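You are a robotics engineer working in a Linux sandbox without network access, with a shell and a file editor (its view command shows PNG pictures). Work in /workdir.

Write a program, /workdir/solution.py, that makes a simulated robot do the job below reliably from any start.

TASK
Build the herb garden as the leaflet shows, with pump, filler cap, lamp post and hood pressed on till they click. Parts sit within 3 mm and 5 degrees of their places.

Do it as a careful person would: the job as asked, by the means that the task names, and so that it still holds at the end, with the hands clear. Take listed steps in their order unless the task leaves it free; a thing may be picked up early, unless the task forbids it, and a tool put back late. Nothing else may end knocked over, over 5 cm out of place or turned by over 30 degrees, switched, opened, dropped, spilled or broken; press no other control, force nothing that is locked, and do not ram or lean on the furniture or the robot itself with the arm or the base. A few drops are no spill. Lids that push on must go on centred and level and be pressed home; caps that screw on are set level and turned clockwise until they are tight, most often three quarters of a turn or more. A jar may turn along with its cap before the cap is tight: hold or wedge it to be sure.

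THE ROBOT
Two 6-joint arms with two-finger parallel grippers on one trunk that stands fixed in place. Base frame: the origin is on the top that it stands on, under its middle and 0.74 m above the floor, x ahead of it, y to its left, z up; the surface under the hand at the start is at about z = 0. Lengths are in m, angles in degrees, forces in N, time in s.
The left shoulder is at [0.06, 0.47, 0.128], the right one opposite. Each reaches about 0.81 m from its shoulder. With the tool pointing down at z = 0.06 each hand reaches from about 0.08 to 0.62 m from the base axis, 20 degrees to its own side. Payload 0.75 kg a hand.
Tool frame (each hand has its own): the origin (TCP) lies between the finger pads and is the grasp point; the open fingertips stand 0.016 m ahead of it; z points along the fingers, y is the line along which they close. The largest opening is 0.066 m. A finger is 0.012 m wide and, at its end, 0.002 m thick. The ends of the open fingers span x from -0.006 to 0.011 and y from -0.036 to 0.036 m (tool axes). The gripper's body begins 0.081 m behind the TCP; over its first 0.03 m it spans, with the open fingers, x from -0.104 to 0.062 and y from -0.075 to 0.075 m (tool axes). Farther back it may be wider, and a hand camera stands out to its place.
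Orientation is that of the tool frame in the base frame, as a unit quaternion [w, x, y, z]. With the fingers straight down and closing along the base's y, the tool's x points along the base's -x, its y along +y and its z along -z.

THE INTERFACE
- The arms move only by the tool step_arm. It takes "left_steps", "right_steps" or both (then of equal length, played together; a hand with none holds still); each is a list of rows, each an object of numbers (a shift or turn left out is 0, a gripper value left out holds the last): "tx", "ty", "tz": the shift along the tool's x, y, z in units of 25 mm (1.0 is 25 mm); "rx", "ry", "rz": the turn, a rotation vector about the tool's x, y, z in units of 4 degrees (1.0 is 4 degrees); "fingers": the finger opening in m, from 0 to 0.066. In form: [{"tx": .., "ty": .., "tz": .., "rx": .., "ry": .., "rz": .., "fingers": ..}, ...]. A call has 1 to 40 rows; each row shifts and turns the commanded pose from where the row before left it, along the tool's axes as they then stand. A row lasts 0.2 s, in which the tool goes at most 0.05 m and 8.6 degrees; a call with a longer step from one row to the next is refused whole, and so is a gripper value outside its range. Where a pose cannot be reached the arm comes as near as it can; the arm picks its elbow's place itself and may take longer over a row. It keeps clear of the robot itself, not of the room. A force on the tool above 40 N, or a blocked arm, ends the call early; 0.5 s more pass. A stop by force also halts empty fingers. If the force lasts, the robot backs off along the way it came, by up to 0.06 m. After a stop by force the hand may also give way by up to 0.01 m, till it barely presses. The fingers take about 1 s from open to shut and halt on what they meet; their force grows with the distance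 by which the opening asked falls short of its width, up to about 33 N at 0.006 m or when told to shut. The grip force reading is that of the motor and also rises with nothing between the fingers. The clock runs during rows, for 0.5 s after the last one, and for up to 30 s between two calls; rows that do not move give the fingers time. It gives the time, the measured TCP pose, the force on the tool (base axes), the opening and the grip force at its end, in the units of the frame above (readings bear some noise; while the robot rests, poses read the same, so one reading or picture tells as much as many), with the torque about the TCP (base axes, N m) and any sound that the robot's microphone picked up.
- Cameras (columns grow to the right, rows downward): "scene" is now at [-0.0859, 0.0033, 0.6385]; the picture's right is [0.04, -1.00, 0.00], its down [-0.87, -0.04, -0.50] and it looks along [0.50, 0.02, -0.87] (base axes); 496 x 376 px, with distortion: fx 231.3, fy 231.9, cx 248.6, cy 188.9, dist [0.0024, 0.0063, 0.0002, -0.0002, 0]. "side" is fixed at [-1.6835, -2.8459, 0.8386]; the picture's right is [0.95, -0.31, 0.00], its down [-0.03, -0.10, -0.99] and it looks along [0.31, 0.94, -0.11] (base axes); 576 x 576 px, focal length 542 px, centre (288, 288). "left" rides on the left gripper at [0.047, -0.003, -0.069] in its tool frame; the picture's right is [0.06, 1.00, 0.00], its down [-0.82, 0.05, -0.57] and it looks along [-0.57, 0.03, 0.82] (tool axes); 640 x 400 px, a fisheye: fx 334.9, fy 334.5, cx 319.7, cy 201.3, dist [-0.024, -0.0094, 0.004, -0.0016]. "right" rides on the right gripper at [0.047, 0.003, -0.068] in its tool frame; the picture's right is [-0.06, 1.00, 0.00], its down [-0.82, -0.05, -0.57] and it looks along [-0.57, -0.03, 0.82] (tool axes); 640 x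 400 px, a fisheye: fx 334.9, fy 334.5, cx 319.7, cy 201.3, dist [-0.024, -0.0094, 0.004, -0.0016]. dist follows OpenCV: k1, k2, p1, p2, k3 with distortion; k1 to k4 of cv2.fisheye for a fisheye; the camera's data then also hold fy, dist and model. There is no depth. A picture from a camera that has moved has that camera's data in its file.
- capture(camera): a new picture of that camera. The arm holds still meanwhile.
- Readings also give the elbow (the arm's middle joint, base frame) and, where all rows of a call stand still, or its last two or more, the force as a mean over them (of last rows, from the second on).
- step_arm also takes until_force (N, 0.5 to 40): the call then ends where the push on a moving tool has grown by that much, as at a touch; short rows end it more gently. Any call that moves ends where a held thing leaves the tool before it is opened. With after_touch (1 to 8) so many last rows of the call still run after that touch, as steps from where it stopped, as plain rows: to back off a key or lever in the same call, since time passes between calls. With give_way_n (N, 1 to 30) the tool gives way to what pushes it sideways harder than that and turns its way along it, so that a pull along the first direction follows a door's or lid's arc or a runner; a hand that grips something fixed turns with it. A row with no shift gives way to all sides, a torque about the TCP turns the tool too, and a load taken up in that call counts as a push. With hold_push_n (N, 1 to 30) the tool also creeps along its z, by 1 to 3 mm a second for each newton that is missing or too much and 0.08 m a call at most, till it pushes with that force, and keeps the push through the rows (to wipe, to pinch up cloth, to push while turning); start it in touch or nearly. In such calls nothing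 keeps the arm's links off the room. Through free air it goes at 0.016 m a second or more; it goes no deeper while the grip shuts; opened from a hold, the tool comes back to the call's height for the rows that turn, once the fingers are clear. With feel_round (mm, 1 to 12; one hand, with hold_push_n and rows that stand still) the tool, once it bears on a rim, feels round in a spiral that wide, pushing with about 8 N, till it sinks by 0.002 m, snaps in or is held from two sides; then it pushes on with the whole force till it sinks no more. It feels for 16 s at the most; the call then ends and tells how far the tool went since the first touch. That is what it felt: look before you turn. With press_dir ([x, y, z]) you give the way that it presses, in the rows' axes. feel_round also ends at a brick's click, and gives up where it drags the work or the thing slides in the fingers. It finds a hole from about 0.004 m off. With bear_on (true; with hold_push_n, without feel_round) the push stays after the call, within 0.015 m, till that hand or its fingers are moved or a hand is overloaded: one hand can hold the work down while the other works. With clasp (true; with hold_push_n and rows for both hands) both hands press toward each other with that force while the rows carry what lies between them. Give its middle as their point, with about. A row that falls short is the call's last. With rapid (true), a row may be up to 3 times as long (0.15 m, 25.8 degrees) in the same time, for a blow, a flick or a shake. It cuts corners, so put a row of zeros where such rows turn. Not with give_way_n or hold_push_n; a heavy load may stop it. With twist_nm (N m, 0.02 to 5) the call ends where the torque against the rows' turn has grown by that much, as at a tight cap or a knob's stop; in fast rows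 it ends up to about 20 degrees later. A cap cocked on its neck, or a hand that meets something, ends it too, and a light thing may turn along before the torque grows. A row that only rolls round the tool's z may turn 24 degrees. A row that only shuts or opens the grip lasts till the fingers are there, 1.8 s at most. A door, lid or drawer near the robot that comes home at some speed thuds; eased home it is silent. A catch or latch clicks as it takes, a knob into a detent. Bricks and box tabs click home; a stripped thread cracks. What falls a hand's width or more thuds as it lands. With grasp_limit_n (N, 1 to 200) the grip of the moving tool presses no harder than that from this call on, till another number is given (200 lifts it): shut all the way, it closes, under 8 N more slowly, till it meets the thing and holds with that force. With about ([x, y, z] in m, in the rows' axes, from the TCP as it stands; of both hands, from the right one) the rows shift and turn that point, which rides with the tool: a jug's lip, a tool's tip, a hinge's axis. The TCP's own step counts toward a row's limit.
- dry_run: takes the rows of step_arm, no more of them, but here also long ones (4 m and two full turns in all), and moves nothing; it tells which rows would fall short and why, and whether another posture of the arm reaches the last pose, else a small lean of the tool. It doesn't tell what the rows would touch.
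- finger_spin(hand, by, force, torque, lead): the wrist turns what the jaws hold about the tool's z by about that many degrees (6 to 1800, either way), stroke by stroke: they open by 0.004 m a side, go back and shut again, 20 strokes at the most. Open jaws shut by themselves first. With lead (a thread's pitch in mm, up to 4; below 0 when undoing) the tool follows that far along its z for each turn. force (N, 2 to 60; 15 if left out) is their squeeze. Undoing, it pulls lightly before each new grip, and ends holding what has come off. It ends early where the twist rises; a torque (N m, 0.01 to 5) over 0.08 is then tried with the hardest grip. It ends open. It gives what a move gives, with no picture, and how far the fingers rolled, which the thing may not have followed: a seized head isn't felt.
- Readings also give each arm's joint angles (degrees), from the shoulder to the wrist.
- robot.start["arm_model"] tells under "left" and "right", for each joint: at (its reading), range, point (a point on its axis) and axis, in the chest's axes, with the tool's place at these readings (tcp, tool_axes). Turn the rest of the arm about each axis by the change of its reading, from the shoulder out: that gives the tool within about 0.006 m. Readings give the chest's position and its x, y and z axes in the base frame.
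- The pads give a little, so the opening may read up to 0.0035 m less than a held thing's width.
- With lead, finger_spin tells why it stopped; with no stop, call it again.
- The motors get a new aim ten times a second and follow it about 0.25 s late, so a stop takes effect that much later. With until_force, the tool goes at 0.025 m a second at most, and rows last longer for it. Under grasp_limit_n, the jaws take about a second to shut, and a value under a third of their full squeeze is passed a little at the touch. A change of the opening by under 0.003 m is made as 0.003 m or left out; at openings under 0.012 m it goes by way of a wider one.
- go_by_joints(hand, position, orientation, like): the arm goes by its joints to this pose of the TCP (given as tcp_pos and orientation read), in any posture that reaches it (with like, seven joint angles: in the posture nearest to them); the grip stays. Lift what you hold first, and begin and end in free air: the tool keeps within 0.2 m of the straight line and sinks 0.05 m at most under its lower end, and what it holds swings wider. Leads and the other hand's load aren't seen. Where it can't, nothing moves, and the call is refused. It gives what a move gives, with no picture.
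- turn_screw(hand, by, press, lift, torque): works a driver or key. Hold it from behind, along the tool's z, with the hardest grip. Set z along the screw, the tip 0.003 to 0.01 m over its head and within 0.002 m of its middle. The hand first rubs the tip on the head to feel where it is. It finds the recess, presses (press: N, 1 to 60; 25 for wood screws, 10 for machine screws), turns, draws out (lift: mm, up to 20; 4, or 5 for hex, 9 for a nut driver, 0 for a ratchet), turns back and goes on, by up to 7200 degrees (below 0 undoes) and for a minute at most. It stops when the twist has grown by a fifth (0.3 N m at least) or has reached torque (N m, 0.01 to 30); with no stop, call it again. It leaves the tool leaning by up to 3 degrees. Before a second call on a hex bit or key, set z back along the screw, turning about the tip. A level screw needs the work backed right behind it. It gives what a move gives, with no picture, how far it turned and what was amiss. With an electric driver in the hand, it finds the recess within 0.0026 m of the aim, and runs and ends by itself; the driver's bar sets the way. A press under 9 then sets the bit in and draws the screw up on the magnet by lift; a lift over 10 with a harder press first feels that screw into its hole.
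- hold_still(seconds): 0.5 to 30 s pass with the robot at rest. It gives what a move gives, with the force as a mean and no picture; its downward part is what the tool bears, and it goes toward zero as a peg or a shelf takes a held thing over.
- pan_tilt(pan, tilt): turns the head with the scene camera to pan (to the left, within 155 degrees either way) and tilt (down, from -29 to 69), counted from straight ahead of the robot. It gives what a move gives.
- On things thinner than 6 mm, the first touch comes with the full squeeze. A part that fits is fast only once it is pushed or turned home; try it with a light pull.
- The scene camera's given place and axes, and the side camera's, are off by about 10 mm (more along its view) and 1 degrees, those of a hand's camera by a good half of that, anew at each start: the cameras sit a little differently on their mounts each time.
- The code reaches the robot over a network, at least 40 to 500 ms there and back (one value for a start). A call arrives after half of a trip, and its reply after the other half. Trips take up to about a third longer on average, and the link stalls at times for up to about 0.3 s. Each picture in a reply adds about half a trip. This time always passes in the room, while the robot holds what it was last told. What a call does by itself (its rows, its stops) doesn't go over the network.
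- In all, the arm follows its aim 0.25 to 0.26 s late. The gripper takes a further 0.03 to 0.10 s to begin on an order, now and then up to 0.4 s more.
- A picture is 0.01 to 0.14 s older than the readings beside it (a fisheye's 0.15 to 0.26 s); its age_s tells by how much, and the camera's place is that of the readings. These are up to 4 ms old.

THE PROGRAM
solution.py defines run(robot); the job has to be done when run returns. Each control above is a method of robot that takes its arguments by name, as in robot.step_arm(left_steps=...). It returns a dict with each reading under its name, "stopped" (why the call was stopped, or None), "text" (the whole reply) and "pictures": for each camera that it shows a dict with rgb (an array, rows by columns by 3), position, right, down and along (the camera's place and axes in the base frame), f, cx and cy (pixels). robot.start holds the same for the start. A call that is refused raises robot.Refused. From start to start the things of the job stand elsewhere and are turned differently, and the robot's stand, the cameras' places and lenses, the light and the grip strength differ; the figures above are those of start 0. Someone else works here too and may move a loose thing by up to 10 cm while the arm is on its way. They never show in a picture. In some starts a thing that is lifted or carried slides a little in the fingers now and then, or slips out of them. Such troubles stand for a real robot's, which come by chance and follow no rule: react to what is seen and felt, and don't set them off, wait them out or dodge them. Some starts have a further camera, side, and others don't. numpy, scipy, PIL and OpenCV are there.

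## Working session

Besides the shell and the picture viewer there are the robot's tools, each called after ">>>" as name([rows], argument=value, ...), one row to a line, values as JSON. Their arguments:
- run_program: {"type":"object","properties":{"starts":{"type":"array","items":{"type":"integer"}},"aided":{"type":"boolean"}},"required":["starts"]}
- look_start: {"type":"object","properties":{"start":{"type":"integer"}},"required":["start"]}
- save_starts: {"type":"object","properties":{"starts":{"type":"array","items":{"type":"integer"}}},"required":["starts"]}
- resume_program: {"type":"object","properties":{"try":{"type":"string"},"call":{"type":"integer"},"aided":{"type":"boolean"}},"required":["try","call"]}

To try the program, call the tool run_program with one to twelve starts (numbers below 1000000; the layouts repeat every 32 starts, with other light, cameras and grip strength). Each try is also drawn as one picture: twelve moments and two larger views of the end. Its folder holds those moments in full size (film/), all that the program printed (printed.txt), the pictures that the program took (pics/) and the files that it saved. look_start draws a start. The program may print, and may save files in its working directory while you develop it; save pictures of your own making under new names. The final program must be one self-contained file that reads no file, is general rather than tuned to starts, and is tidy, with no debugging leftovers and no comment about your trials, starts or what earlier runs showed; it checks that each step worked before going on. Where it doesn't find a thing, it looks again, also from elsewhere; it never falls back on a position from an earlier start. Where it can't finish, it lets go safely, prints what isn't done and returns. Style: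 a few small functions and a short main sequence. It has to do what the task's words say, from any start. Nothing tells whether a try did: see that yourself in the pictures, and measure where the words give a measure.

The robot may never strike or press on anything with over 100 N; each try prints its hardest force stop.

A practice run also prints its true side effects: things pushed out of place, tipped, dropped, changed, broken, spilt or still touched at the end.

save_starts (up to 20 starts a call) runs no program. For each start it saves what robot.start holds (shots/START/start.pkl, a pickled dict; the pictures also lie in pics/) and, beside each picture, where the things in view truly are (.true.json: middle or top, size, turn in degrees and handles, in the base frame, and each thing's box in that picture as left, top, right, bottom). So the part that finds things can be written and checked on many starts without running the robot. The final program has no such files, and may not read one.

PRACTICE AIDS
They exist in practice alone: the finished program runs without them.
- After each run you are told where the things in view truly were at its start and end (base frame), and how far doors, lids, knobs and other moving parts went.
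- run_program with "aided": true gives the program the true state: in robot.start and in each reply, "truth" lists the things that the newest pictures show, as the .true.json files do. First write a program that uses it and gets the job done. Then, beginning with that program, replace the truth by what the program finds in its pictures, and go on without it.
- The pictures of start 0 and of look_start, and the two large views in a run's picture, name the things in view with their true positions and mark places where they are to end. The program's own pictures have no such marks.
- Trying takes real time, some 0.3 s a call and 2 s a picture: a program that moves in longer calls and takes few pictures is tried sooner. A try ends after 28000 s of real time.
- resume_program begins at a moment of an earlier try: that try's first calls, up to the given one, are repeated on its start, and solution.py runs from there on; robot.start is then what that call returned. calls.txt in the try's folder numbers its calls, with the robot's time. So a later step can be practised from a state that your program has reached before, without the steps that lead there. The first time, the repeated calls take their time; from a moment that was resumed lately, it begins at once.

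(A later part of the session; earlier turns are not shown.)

View /workdir/tmp/m12.png

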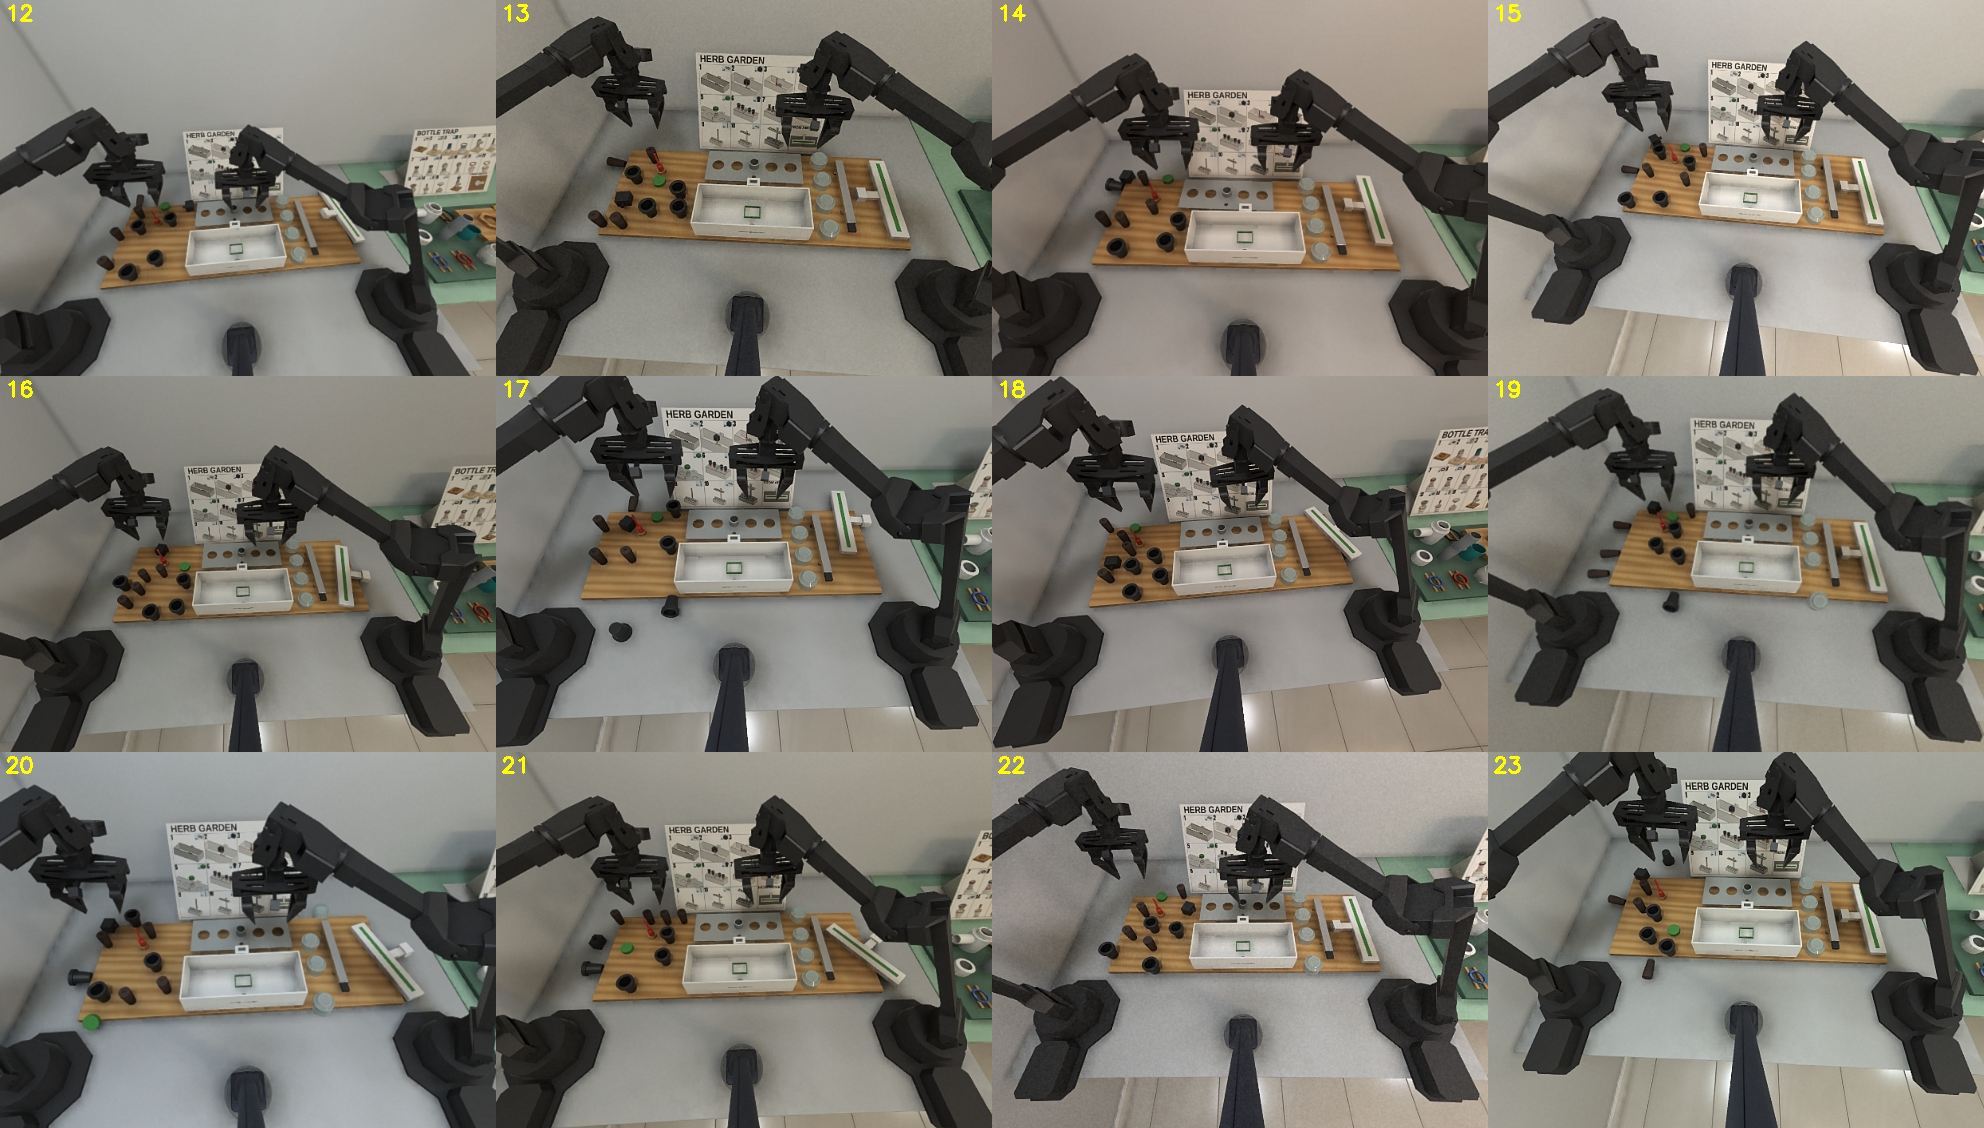

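View /workdir/tmp/m24.png

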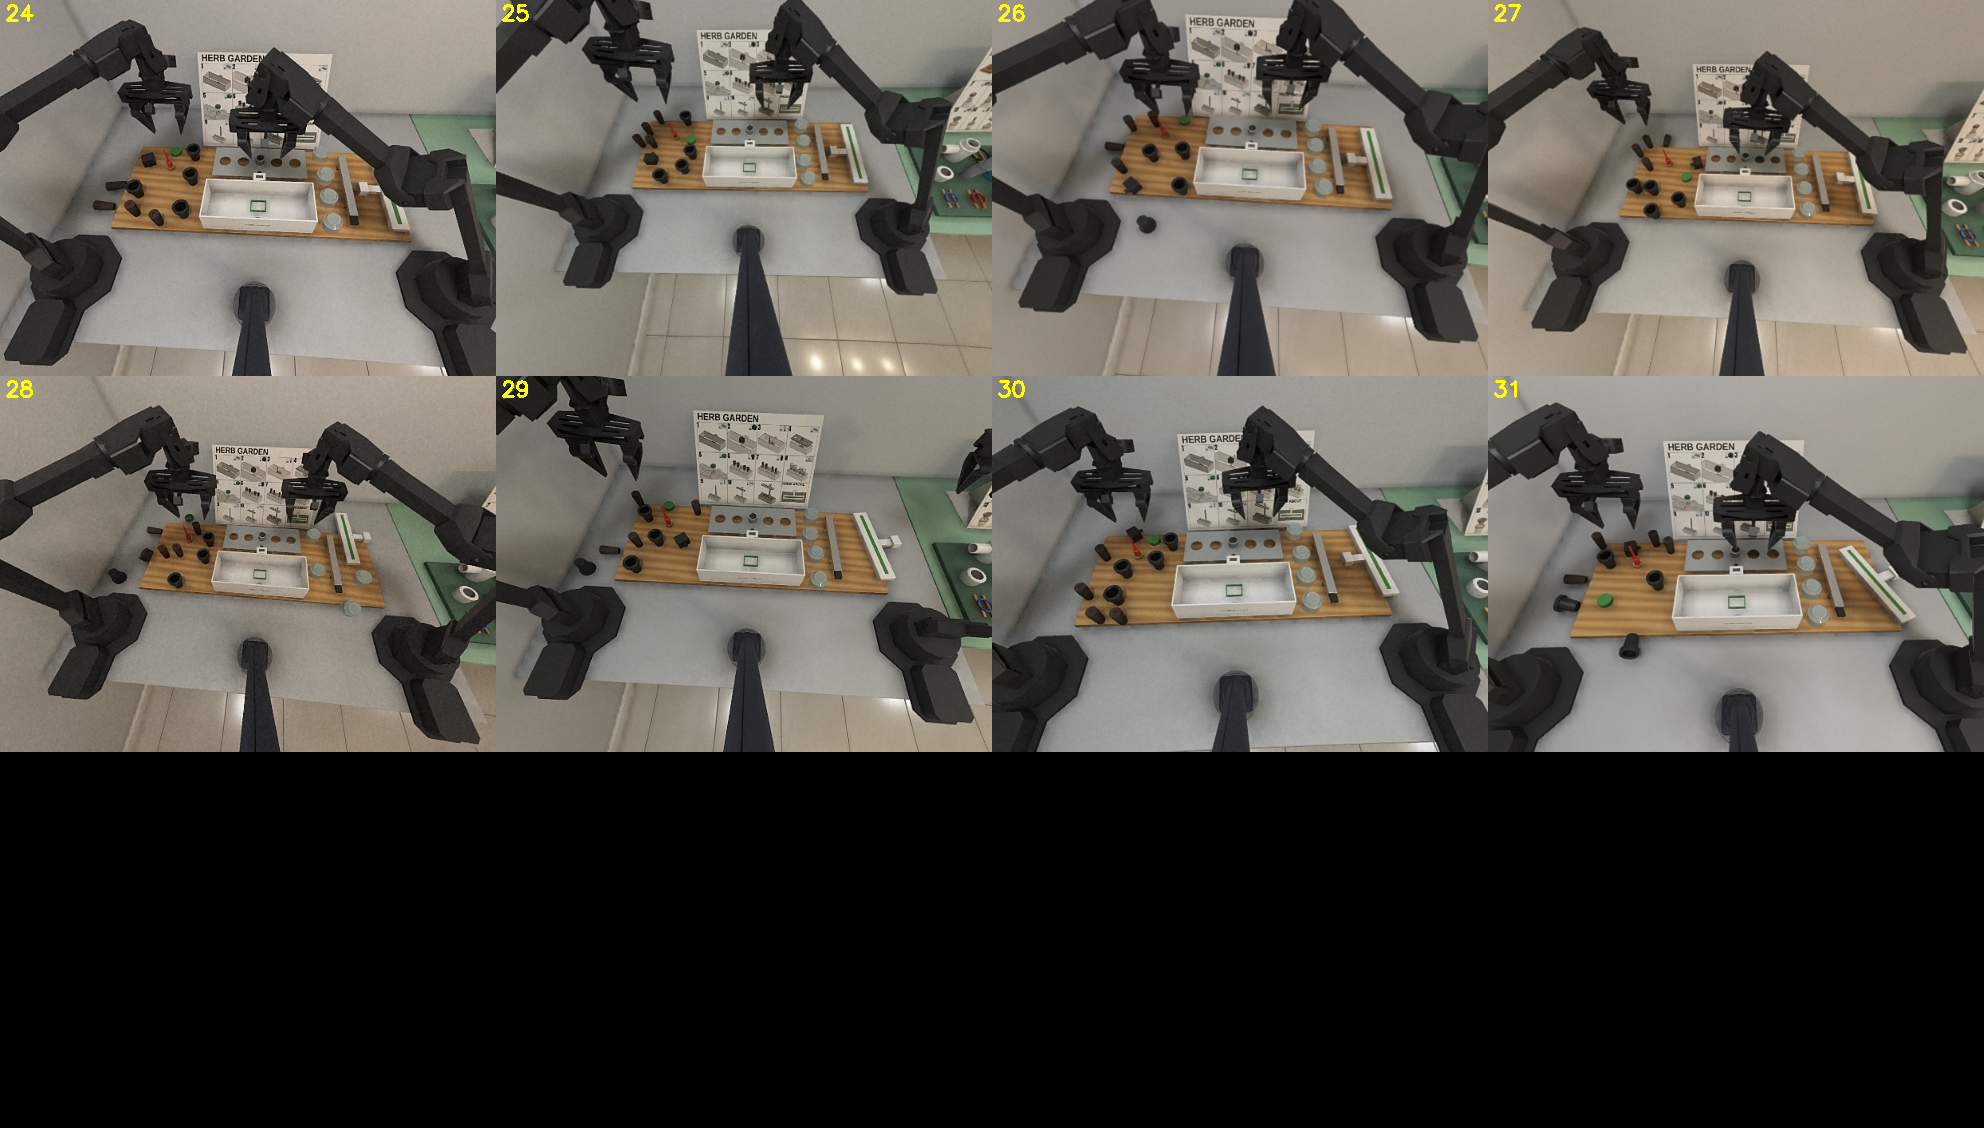

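```bash
cd /workdir; python3 -c "
import json,glob,pickle
allnames=set()
for s in range(32):
    th={}
    for f in glob.glob(f'shots/{s}/pics/*.true.json'):
        for t in json.load(open(f))['things']:
            th[(t['name'],tuple(t.get('centre',t.get('top',[]))))]=t; allnames.add(t['name'])
    d=pickle.load(open(f'shots/{s}/start.pkl','rb'))
    odd=[t for t in th.values() if (t['tilt']!=0 and t['name']!='water pump') or (t['name']=='water pump' and (t['tilt']!=90 or t['centre'][2]!=0.031)) or t['centre'][2]-t['size'][2]/2<0.01 and t['name']!='water pump']
    dk=[t for t in th.values() if t['name']=='pot deck'][0]
    print(s,len(th),'deck',dk['centre'][:2],dk['yaw'],'cam',d['pictures']['scene']['position'].round(2),round(d['pictures']['scene']['f']),'|', ' | '.join('%s %.2f %.2f %.3f y%d t%d'%(t['name'].split()[1],*t['centre'],t['yaw'],t['tilt']) for t in odd))
print(allnames)
"; python3 -c "import numba" ; which gcc g++ cc; python3 -c "import matplotlib"; python3 -c "import torch"; python3 -c "import sklearn"
```

```text
0 16 deck [0.44, -0.001] -90.0 cam [-0.09  0.    0.64] 231 | plug 0.24 0.47 0.013 y163 t86 | pot 0.09 0.29 0.026 y91 t180 | plug 0.19 0.46 0.013 y164 t86 | plug 0.55 0.39 0.013 y-91 t86
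1 16 deck [0.44, -0.001] -90.0 cam [-0.08 -0.    0.64] 221 | cap 0.25 0.44 0.018 y153 t40
2 16 deck [0.44, -0.001] -90.0 cam [-0.08  0.01  0.65] 230 | cap 0.52 0.27 0.018 y139 t40
3 16 deck [0.44, -0.001] -90.0 cam [-0.08  0.    0.64] 231 | pot 0.28 0.46 0.019 y178 t78
4 16 deck [0.44, -0.001] -90.0 cam [-0.08 -0.    0.64] 200 | 
5 16 deck [0.44, -0.001] -90.0 cam [-0.08 -0.01  0.64] 220 | pot 0.09 0.21 0.026 y137 t180
6 16 deck [0.44, -0.001] -90.0 cam [-0.09 -0.    0.64] 189 | plug 0.15 0.23 0.013 y-95 t86 | pot 0.60 0.34 0.026 y-19 t180
7 16 deck [0.44, 0.049] -90.0 cam [-0.08  0.02  0.65] 192 | pot 0.16 0.21 0.019 y86 t79 | plug 0.27 0.51 0.013 y20 t85 | plug 0.19 0.52 0.013 y180 t86
8 16 deck [0.44, -0.001] -90.0 cam [-0.08 -0.01  0.65] 185 | plug 0.36 0.46 0.013 y-178 t85 | dome 0.09 -0.18 0.026 y73 t126 | plug 0.15 0.23 0.013 y74 t86 | plug 0.16 0.35 0.013 y-56 t86
9 16 deck [0.44, -0.001] -90.0 cam [-0.08  0.01  0.65] 188 | 
10 16 deck [0.44, 0.049] -90.0 cam [-0.08  0.01  0.64] 226 | plug 0.32 0.51 0.013 y-8 t85
11 16 deck [0.44, -0.001] -90.0 cam [-0.08 -0.    0.65] 224 | pot 0.16 0.25 0.019 y109 t79 | plug 0.45 0.46 0.013 y164 t86
12 16 deck [0.44, -0.001] -90.0 cam [-0.07 -0.01  0.66] 193 | plug 0.54 0.41 0.013 y98 t85
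13 16 deck [0.44, -0.001] -90.0 cam [-0.08  0.01  0.64] 251 | plug 0.45 0.46 0.013 y-2 t85
14 16 deck [0.431, 0.061] -91.0 cam [-0.07  0.    0.65] 241 | pot 0.47 0.46 0.020 y-11 t78
15 16 deck [0.44, -0.001] -90.0 cam [-0.08  0.01  0.64] 210 | plug 0.36 0.46 0.013 y-163 t86
16 16 deck [0.44, -0.001] -90.0 cam [-0.08 -0.    0.65] 200 | 
17 16 deck [0.44, -0.001] -90.0 cam [-0.08 -0.    0.64] 238 | pot 0.16 0.17 0.020 y92 t77 | pot 0.09 0.29 0.026 y63 t180 | plug 0.54 0.36 0.013 y-94 t86
18 16 deck [0.44, -0.001] -90.0 cam [-0.08 -0.01  0.64] 211 | 
19 16 deck [0.44, -0.001] -90.0 cam [-0.08  0.01  0.64] 225 | pot 0.14 0.21 0.019 y86 t78 | dome 0.17 -0.22 0.030 y-110 t27 | plug 0.30 0.46 0.013 y-15 t85 | plug 0.22 0.47 0.013 y10 t85 | plug 0.43 0.46 0.013 y-16 t86
20 16 deck [0.44, -0.001] -90.0 cam [-0.08 -0.    0.65] 258 | pot 0.31 0.46 0.019 y-8 t79 | dome 0.52 -0.28 0.030 y172 t27 | cap 0.18 0.39 0.019 y88 t45
21 16 deck [0.44, -0.001] -90.0 cam [-0.08 -0.    0.65] 221 | pot 0.29 0.46 0.019 y2 t78 | pump 0.39 0.48 0.023 y-8 t0
22 16 deck [0.44, -0.001] -90.0 cam [-0.08  0.    0.64] 214 | 
23 16 deck [0.44, -0.001] -90.0 cam [-0.09  0.    0.64] 224 | plug 0.39 0.46 0.013 y169 t86 | plug 0.14 0.29 0.013 y90 t86 | pot 0.60 0.32 0.026 y83 t180
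24 16 deck [0.44, -0.001] -90.0 cam [-0.08  0.    0.64] 241 | plug 0.33 0.46 0.013 y3 t85 | plug 0.26 0.47 0.013 y-164 t86
25 16 deck [0.44, -0.001] -90.0 cam [-0.09  0.    0.63] 191 | 
26 16 deck [0.44, -0.001] -90.0 cam [-0.09  0.    0.63] 227 | plug 0.36 0.46 0.013 y-1 t86 | pot 0.09 0.28 0.026 y-7 t180
27 16 deck [0.44, -0.001] -90.0 cam [-0.08  0.    0.64] 202 | plug 0.54 0.34 0.013 y92 t86
28 16 deck [0.44, -0.001] -90.0 cam [-0.08  0.01  0.64] 186 | plug 0.45 0.46 0.013 y178 t85 | dome 0.17 -0.31 0.030 y177 t27 | pot 0.22 0.52 0.026 y-7 t180 | pump 0.32 0.45 0.019 y-178 t126 | cap 0.55 0.34 0.007 y-170 t180
29 16 deck [0.44, -0.001] -90.0 cam [-0.09  0.    0.64] 223 | pot 0.22 0.53 0.026 y104 t180 | plug 0.29 0.47 0.013 y6 t85
30 16 deck [0.44, -0.001] -90.0 cam [-0.08 -0.    0.65] 254 | 
31 16 deck [0.44, -0.001] -90.0 cam [-0.08 -0.    0.65] 257 | pot 0.16 0.26 0.019 y99 t78 | pot 0.28 0.46 0.020 y146 t77 | plug 0.36 0.47 0.013 y178 t86
{'seedling dome', 'seed plug', 'water pump', 'filler cap', 'level float', 'pot deck', 'net pot'}Traceback (most recent call last):
  File "<string>", line 1, in <module>
    import numba
ModuleNotFoundError: No module named 'numba'
which: no gcc in (/usr/local/sbin:/usr/local/bin:/usr/sbin:/usr/bin:/sbin:/bin)
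which: no g++ in (/usr/local/sbin:/usr/local/bin:/usr/sbin:/usr/bin:/sbin:/bin)
which: no cc in (/usr/local/sbin:/usr/local/bin:/usr/sbin:/usr/bin:/sbin:/bin)
Traceback (most recent call last):
  File "<string>", line 1, in <module>
    import matplotlib
ModuleNotFoundError: No module named 'matplotlib'
Traceback (most recent call last):
  File "<string>", line 1, in <module>
    import torch
ModuleNotFoundError: No module named 'torch'
Traceback (most recent call last):
  File "<string>", line 1, in <module>
    import sklearn
ModuleNotFoundError: No module named 'sklearn'
```

```bash
cd /workdir; mkdir -p dev; cat > dev/lib0.py <<'EOF'
import time, pickle, os
import numpy as np, cv2
from scipy.spatial.transform import Rotation as Rot
np.set_printoptions(precision=4, suppress=True, linewidth=200)
DOWN = np.diag([-1.0, 1.0, -1.0])
def rz(d): return Rot.from_euler('z', d, degrees=True).as_matrix()
def ry(d): return Rot.from_euler('y', d, degrees=True).as_matrix()
def rx(d): return Rot.from_euler('x', d, degrees=True).as_matrix()
def qmat(q): return Rot.from_quat([q[1], q[2], q[3], q[0]]).as_matrix()
LOG=[]
class Arm:
    def __init__(s, robot, side):
        s.robot, s.side = robot, side
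        s.take(robot.start); s.cp, s.cR = s.p.copy(), s.R.copy()
    def take(s, r):
        s.r = r; k = s.side + '_'
        s.p = np.array(r[k+'tcp_pos']); s.R = qmat(r[k+'orientation'])
        s.F = np.array(r[k+'ft_force']); s.w = r[k+'gripper_width']; s.q = r[k+'joint angles']
    def rows(s, p, R, step=0.04, turn=8, fingers=None):
        rv = Rot.from_matrix(s.cR.T @ R).as_rotvec(degrees=True)
        n = int(max(1, np.ceil(np.linalg.norm(p - s.cp)/step), np.ceil(np.linalg.norm(rv)/turn)))
        out = []; d = (p - s.cp)/n
        for i in range(n):
            t = s.cR.T @ d / 0.025
            row = dict(tx=t[0], ty=t[1], tz=t[2], rx=rv[0]/n/4, ry=rv[1]/n/4, rz=rv[2]/n/4)
            row = {k: float(v) for k, v in row.items()}
            if fingers is not None: row['fingers'] = fingers
            out.append(row)
            s.cp = s.cp + d; s.cR = s.cR @ Rot.from_rotvec(rv/n, degrees=True).as_matrix()
        return out
    def go(s, p, R=None, step=0.04, turn=8, fingers=None, pad=0, **kw):
        R = s.cR if R is None else R
        rows = s.rows(np.array(p, float), R, step, turn, fingers) + [{'tx':0.0}]*pad
        for i in range(0, len(rows), 40):
            t0=time.time()
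            r = s.robot.step_arm(**{s.side+'_steps': rows[i:i+40]}, **kw)
            s.take(r)
        print(s.side, 't%.1f'%r['t'], 'cmd', s.cp, 'err mm', ((s.p - s.cp)*1000).round(1), 'rot', Rot.from_matrix(s.R @ s.cR.T).as_rotvec(degrees=True).round(1), 'F', s.F, 'w', s.w, r['stopped'], list(r.get('pictures', {})), 'rt %.1f'%(time.time()-t0))
        return r
    def snap(s, name, cam=None):
        cam = cam or s.side
        t0=time.time()
        r = s.robot.capture(camera=cam)
        pic = r['pictures'][cam]
        d = dict(pic); d['p']=s.p; d['R']=s.R; d['q']=s.q; d['w']=s.w; d['truth']=r.get('truth')
        pickle.dump(d, open(name+'.pkl','wb'))
        return r
EOF
cat > dev/e1.py <<'EOF'
def run(robot):
    print(os.getcwd(), os.listdir('.'), [m for m in dir(robot) if not m.startswith('__')])
    L, Rr = Arm(robot,'left'), Arm(robot,'right')
    r=L.go([0.33,0.2,0.25], DOWN); print(r['text'])
    r=L.go([0.33,0.2,0.25], DOWN)
    r=L.snap('a'); print(r['text']); print(r.keys())
    # leaflet
    L.go([0.42,0.0,0.25], ry(-25)@DOWN); L.snap('leaf0')
    L.go([0.47,0.08,0.22], ry(-25)@DOWN); L.snap('leaf1')
    L.go([0.47,-0.08,0.22], ry(-25)@DOWN); L.snap('leaf2')
    L.go([0.46,-0.08,0.14], ry(-25)@DOWN); L.snap('leaf3')
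    L.go([0.46,0.08,0.14], ry(-25)@DOWN); L.snap('leaf4')
    L.go([0.26,0.0,0.2], ry(20)@DOWN); L.snap('tank0')
    L.go([0.28,0.0,0.13], DOWN); L.snap('tank1')
    L.go([0.28,0.0,0.14], rz(-90)@DOWN); L.snap('tank2')
    L.go([0.42,0.0,0.14], rz(-90)@DOWN); L.snap('deck0')
    L.go([0.45,0.0,0.12], DOWN); L.snap('deck1')
    L.go([0.45,0.29,0.15], DOWN); L.snap('parts0')
    L.go([0.28,0.33,0.13], DOWN); L.snap('parts1')
    L.go([0.33,0.33,0.25], DOWN)
    Rr.go([0.33,-0.35,0.2], ry(15)@DOWN); Rr.snap('r0')
    Rr.go([0.33,-0.38,0.10], DOWN); Rr.snap('r1')
    Rr.go([0.25,-0.28,0.10], DOWN); Rr.snap('r2')
    Rr.go([0.33,-0.33,0.10], rz(-90)@DOWN); Rr.snap('r3')
    Rr.go([0.33,-0.33,0.12], rz(90)@DOWN); Rr.snap('r4')
    Rr.go([0.33,-0.33,0.25], DOWN)
    for pan,tilt in [(0,69),(0,45),(25,60)]:
        r=robot.pan_tilt(pan=pan,tilt=tilt); print(r['text'], list(r['pictures']))
EOF
cat dev/lib0.py dev/e1.py > solution.py
```

```text
(no output)
```

>>> run_program(starts=[0], aided=true)

```text
start 0: the program ran to its end; ended at 46 s after 42 calls; force stops 0; side effects: none; picture: runs/003_start0/film.png
truly, at the start (base frame, m): level float middle [0.411, 0.299, 0.06], turned -90.0 degrees; pot deck middle [0.44, -0.001, 0.033], turned -90.0 degrees; net pot middle [0.236, 0.219, 0.042], turned -90.0 degrees; seed plug middle [0.242, 0.466, 0.013], turned 163.0 degrees; seedling dome middle [0.223, -0.211, 0.036], turned -90.0 degrees; net pot middle [0.094, 0.288, 0.026], turned 91.0 degrees; seed plug middle [0.192, 0.462, 0.013], turned 164.0 degrees; seedling dome middle [0.305, -0.211, 0.036], turned -90.0 degrees; net pot middle [0.295, 0.412, 0.042], turned -103.0 degrees; seed plug middle [0.379, 0.405, 0.045], turned 23.0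 degrees; seedling dome middle [0.387, -0.211, 0.036], turned -90.0 degrees; net pot middle [0.281, 0.334, 0.042], turned 30.0 degrees; seed plug middle [0.548, 0.385, 0.013], turned -91.0 degrees; seedling dome middle [0.469, -0.211, 0.036], turned -90.0 degrees; water pump middle [0.478, 0.315, 0.031], turned -88.0 degrees; filler cap middle [0.405, 0.243, 0.023], turned 123.0 degrees
truly, at the end (base frame, m): level float middle [0.411, 0.299, 0.06], turned -90.0 degrees; pot deck middle [0.44, -0.001, 0.033], turned -90.0 degrees; net pot middle [0.236, 0.219, 0.042], turned -90.0 degrees; seed plug middle [0.242, 0.466, 0.013], turned 163.0 degrees; seedling dome middle [0.223, -0.211, 0.036], turned -90.0 degrees; net pot middle [0.094, 0.288, 0.026], turned 91.0 degrees; seed plug middle [0.192, 0.462, 0.013], turned 164.0 degrees; seedling dome middle [0.305, -0.211, 0.036], turned -90.0 degrees; net pot middle [0.295, 0.412, 0.042], turned -103.0 degrees; seed plug middle [0.379, 0.405, 0.045], turned 23.0 degrees; seedling dome middle [0.387, -0.211, 0.036], turned -90.0 degrees; net pot middle [0.281, 0.334, 0.042], turned 30.0 degrees; seed plug middle [0.548, 0.385, 0.013], turned -91.0 degrees; seedling dome middle [0.469, -0.211, 0.036], turned -90.0 degrees; water pump middle [0.478, 0.315, 0.031], turned -88.0 degrees; filler cap middle [0.405, 0.243, 0.023], turned 123.0 degrees
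0.33 -0.33  0.12] err mm [ -1.3  -2.4 -17.2] rot [  0.7   0.7 122. ] F [-0.1  0.1  0.1] w 0.0661 None [] rt 2.4
right t42.2 cmd [ 0.33 -0.33  0.25] err mm [  -1.3   -2.4 -146.9] rot [  -1.1   -0.  -147.9] F [-1.5 -0.9 -0.3] w 0.0661 None [] rt 1.1
t: 43.5
left_tcp_pos: [0.3155, 0.4483, 0.2524]
left_orientation: [-0.027, -0.001, 1.0, -0.005]
left_ft_force: [-0.4, 0.2, -0.5]
left_moment: [0.0, 0.0, 0.01]
left_gripper_width: 0.0661
left_gripper_force: 0.0
left_joint angles: [4.2, -17.3, 0.0, 103.6, 0.8, 96.8, 4.4]
left_elbow: [0.028, 0.472, 0.432]
right_tcp_pos: [0.329, -0.3325, 0.1035]
right_orientation: [0.0, 0.961, 0.275, -0.006]
right_ft_force: [-0.7, 0.4, -1.1]
right_moment: [-0.05, -0.02, 0.01]
right_gripper_width: 0.0661
right_gripper_force: 0.1
right_joint angles: [27.0, -4.9, 0.0, 120.3, 0.1, 65.2, 175.0]
right_elbow: [0.0902, -0.4549, 0.4321]
chest position: [-0.0, 0.0001, 0.128]
chest axes: [[1.0, 0.0, 0.0], [0.0, 1.0, 0.0], [0.0, 0.0, 1.0]]
head pan, tilt: [0.0, 68.7] []
t: 44.9
left_tcp_pos: [0.3155, 0.4483, 0.2524]
left_orientation: [-0.027, -0.001, 1.0, -0.004]
left_ft_force: [-1.0, 0.2, 0.3]
left_moment: [-0.04, -0.05, 0.03]
left_gripper_width: 0.0661
left_gripper_force: 0.0
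left_joint angles: [4.2, -17.3, 0.0, 103.5, 0.8, 96.8, 4.4]
left_elbow: [0.028, 0.472, 0.432]
right_tcp_pos: [0.3292, -0.3326, 0.1039]
right_orientation: [0.0, 0.962, 0.273, -0.006]
right_ft_force: [-0.7, -0.9, -1.6]
right_moment: [0.03, -0.06, 0.03]
right_gripper_width: 0.0661
right_gripper_force: 0.1
right_joint angles: [27.0, -4.9, 0.0, 120.3, 0.1, 65.3, 175.2]
right_elbow: [0.0902, -0.4549, 0.4321]
chest position: [-0.0, 0.0001, 0.128]
chest axes: [[1.0, 0.0, 0.0], [0.0, 1.0, 0.0], [0.0, 0.0, 1.0]]
head pan, tilt: [0.0, 45.1] []
t: 46.4
left_tcp_pos: [0.3156, 0.4484, 0.2525]
left_orientation: [-0.027, -0.001, 1.0, -0.004]
left_ft_force: [-1.0, 0.1, -0.7]
left_moment: [-0.06, -0.04, -0.01]
left_gripper_width: 0.0661
left_gripper_force: 0.0
left_joint angles: [4.2, -17.3, 0.0, 103.5, 0.8, 96.8, 4.4]
left_elbow: [0.028, 0.472, 0.432]
right_tcp_pos: [0.3295, -0.3325, 0.1043]
right_orientation: [0.0, 0.962, 0.273, -0.006]
right_ft_force: [-2.5, 0.1, -0.9]
right_moment: [0.02, -0.04, -0.01]
right_gripper_width: 0.0661
right_gripper_force: 0.1
right_joint angles: [27.0, -4.9, 0.0, 120.2, 0.1, 65.3, 175.2]
right_elbow: [0.0902, -0.4549, 0.4321]
chest position: [-0.0, 0.0001, 0.128]
chest axes: [[1.0, 0.0, 0.0], [0.0, 1.0, 0.0], [0.0, 0.0, 1.0]]
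head pan, tilt: [25.0, 59.9] []
```

```bash
cd /workdir; ls runs/003_start0 runs/003_start0/*/ | head -80 | tr '\n' ' '; echo; head -c 1500 runs/003_start0/calls.txt; grep -v '^left_\|^right_\|^chest\|^head\|^t:' runs/003_start0/printed.txt | cut -c1-400
```

```text
runs/003_start0: a.pkl calls.txt deck0.pkl deck1.pkl film film.png leaf0.pkl leaf1.pkl leaf2.pkl leaf3.pkl leaf4.pkl parts0.pkl parts1.pkl pics printed.txt r0.pkl r1.pkl r2.pkl r3.pkl r4.pkl solution.py tank0.pkl tank1.pkl tank2.pkl  runs/003_start0/film/: 00_0s.png 01_6s.png 02_11s.png 03_11s.png 04_19s.png 05_24s.png 06_30s.png 07_35s.png 08_41s.png 09_41s.png 10_46s.png 11_46s.png  runs/003_start0/pics/: 000_left.json 000_left.png 000_right.json 000_right.png 000_scene.json 000_scene.png 000_side.json 000_side.png 003_left.json 003_left.png 005_left.json 005_left.png 008_left.json 008_left.png 010_left.json 010_left.png 012_left.json 012_left.png 015_left.json 015_left.png 017_left.json 017_left.png 019_left.json 019_left.png 022_left.json 022_left.png 024_left.json 024_left.png 027_left.json 027_left.png 029_left.json 029_left.png 031_left.json 031_left.png 035_right.json 035_right.png 037_right.json 037_right.png 040_right.json 
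1 1.5 s step_arm
2 2.4 s step_arm
3 2.5 s capture
4 4.7 s step_arm
5 4.8 s capture
6 6.3 s step_arm
7 6.5 s capture
8 8.0 s step_arm
9 8.1 s capture
10 9.7 s step_arm
11 9.8 s capture
12 11.4 s step_arm
13 11.6 s capture
14 13.6 s step_arm
15 13.8 s capture
16 15.2 s step_arm
17 15.3 s capture
18 18.5 s step_arm
19 18.7 s capture
20 20.3 s step_arm
21 20.5 s capture
22 23.7 s step_arm
23 23.9 s capture
24 26.2 s step_arm
25 26.4 s capture
26 28.2 s step_arm
27 28.4 s capture
28 30.0 s step_arm
29 31.7 s step_arm
30 31.9 s capture
31 33.3 s step_arm
32 33.4 s capture
33 35.0 s step_arm
34 35.2 s capture
35 38.5 s step_arm
36 38.7 s capture
37 41.0 s step_arm
38 41.2 s capture
39 42.2 s step_arm
40 43.5 s pan_tilt
41 44.9 s pan_tilt
42 46.4 s pan_tilt
/workdir/runs/003_start0 ['.link', 'solution.py', 'printed.txt', 'pics'] ['Refused', '_answer', '_n', 'start']
left t1.5 cmd [0.33 0.2  0.25] err mm [-0.8  4.3 -1.1] rot [ 0.2  0.2 -0.1] F [-2.9  1.8 -2.6] w 0.0661 None [] rt 1.1
left joints allow a turn about the tool's z of: [220.0, -130.0]
left t2.4 cmd [0.33 0.2  0.25] err mm [ 0.2  3.3 -0.6] rot [ 0.2  0.1 -0.1] F [-1.7  2.2 -2.9] w 0.0661 None [] rt 0.6
taken
dict_keys(['stopped', 'text', 'taken', 'truth', 'pictures'])
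left t4.7 cmd [0.42 0.   0.25] err mm [-10.5  27.5  -3.8] rot [0.7 3.5 0. ] F [-1.8  2.3 -1.1] w 0.0661 None [] rt 1.9
left t6.3 cmd [0.47 0.08 0.22] err mm [-11.7  22.  -18. ] rot [1.3 4.  0.2] F [ 4.9 -4.4  0.5] w 0.0661 None [] rt 1.5
left t8.0 cmd [ 0.47 -0.08  0.22] err mm [-12.3 118.5  -1.4] rot [-0.1  3.  -0.1] F [-1.7  3.9 -1.4] w 0.0661 None [] rt 1.8
left t9.7 cmd [ 0.46 -0.08  0.14] err mm [-16.6 118.1 -22.4] rot [1.8 4.4 0.3] F [ 4.1 -5.3  0.9] w 0.0661 None [] rt 1.7
left t11.4 cmd [0.46 0.08 0.14] err mm [-16.3 116.8 -13.6] rot [1.1 4.2 0.1] F [ 2.7 -2.8  0.8] w 0.0661 None [] rt 1.8
left t13.6 cmd [ 0.26 -0.    0.2 ] err mm [-13.1 122.6   6.8] rot [0.  2.5 0.1] F [-2.8  4.2 -1.4] w 0.0661 None [] rt 2.2
left t15.2 cmd [0.28 0.   0.13] err mm [-18.3 117.4  -1.8] rot [1.1 4.4 0.1] F [ 2.  -3.5 -0.4] w 0.0661 None [] rt 1.4
left t18.5 cmd [0.28 0.   0.14] err mm [-19.7 118.9  -7.1] rot [1.8 4.1 0.4] F [-0.2 -0.2 -0.9] w 0.0661 None [] rt 3.3
left t20.3 cmd [0.42 0.   0.14] err mm [-22.8 117.9  -1.7] rot [-0.   3.2 -0. ] F [-3.5  3.4 -2. ] w 0.0661 None [] rt 1.7
left t23.7 cmd [0.45 0.   0.12] err mm [-22.5 119.2  -2.7] rot [ 0.2  3.3 -0.3] F [-1.9  2.3  0.2] w 0.0661 None [] rt 3.2
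left t26.2 cmd [0.45 0.29 0.15] err mm [-16.9 113.1 -12.7] rot [-0.5  4.2  0.1] F [ 4.4 -0.3  0.6] w 0.0661 None [] rt 2.7
left t28.2 cmd [0.28 0.33 0.13] err mm [-16.3 113.4   5.2] rot [-0.6  3.4  0.1] F [ 3.6 -0.5  0.2] w 0.0661 None [] rt 1.7
left t30.0 cmd [0.33 0.33 0.25] err mm [-16.6 117.8  -0.1] rot [-0.6  3.2  0.1] F [-2.3  0.6 -2.1] w 0.0661 None [] rt 1.5
right t31.7 cmd [ 0.33 -0.35  0.2 ] err mm [ 0.7 -1.5  5.8] rot [-0.3 -0.7  0. ] F [0.9 0.9 0.7] w 0.0661 None [] rt 2.2
right t33.3 cmd [ 0.33 -0.38  0.1 ] err mm [ 0.3  2.9 -2.1] rot [-0.6  1.4  0.1] F [2.5 1.5 0.1] w 0.0661 None [] rt 1.3
right t35.0 cmd [ 0.25 -0.28  0.1 ] err mm [ 0.  -3.7 -3.4] rot [-0.9  0.5 -0.1] F [ 0.2  0.4 -0.9] w 0.0661 None [] rt 1.5
right t38.5 cmd [ 0.33 -0.33  0.1 ] err mm [-1.1 -1.5  0.5] rot [-0.2  0.   0.2] F [-2.1 -1.5 -1.4] w 0.0661 None [] rt 2.8
right t41.0 cmd [ 0.33 -0.33  0.12] err mm [ -1.3  -2.4 -17.2] rot [  0.7   0.7 122. ] F [-0.1  0.1  0.1] w 0.0661 None [] rt 2.4
right t42.2 cmd [ 0.33 -0.33  0.25] err mm [  -1.3   -2.4 -146.9] rot [  -1.1   -0.  -147.9] F [-1.5 -0.9 -0.3] w 0.0661 None [] rt 1.1
```

```bash
cd /workdir; cat > dev/mont.py <<'EOF'
import sys, pickle, cv2, numpy as np
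# usage: mont.py out cols scale rot files...
out, cols, sc, rot = sys.argv[1], int(sys.argv[2]), float(sys.argv[3]), int(sys.argv[4])
ims=[]
for f in sys.argv[5:]:
    im = pickle.load(open(f,'rb'))['rgb'][:,:,::-1].copy() if f.endswith('.pkl') else cv2.imread(f)
    if rot: im=im[::-1,::-1].copy()
    im=cv2.resize(im,None,fx=sc,fy=sc,interpolation=cv2.INTER_CUBIC if sc>1 else cv2.INTER_AREA)
    cv2.putText(im,f.split('/')[-1][:-4],(5,18),0,0.55,(0,255,255),2)
    ims.append(im)
h=max(i.shape[0] for i in ims); w=max(i.shape[1] for i in ims)
ims=[cv2.copyMakeBorder(i,0,h-i.shape[0],0,w-i.shape[1],0) for i in ims]
while len(ims)%cols: ims.append(ims[0]*0)
cv2.imwrite(out,np.vstack([np.hstack(ims[i:i+cols]) for i in range(0,len(ims),cols)]))
EOF
cd runs/003_start0; python3 ../../dev/mont.py ../../tmp/a.png 2 1.5 1 leaf0.pkl leaf1.pkl leaf2.pkl leaf3.pkl; python3 ../../dev/mont.py ../../tmp/b.png 3 1 1 tank0.pkl tank1.pkl tank2.pkl deck0.pkl deck1.pkl parts0.pkl r0.pkl r1.pkl r2.pkl r3.pkl parts1.pkl r4.pkl
```

```text
(no output)
```

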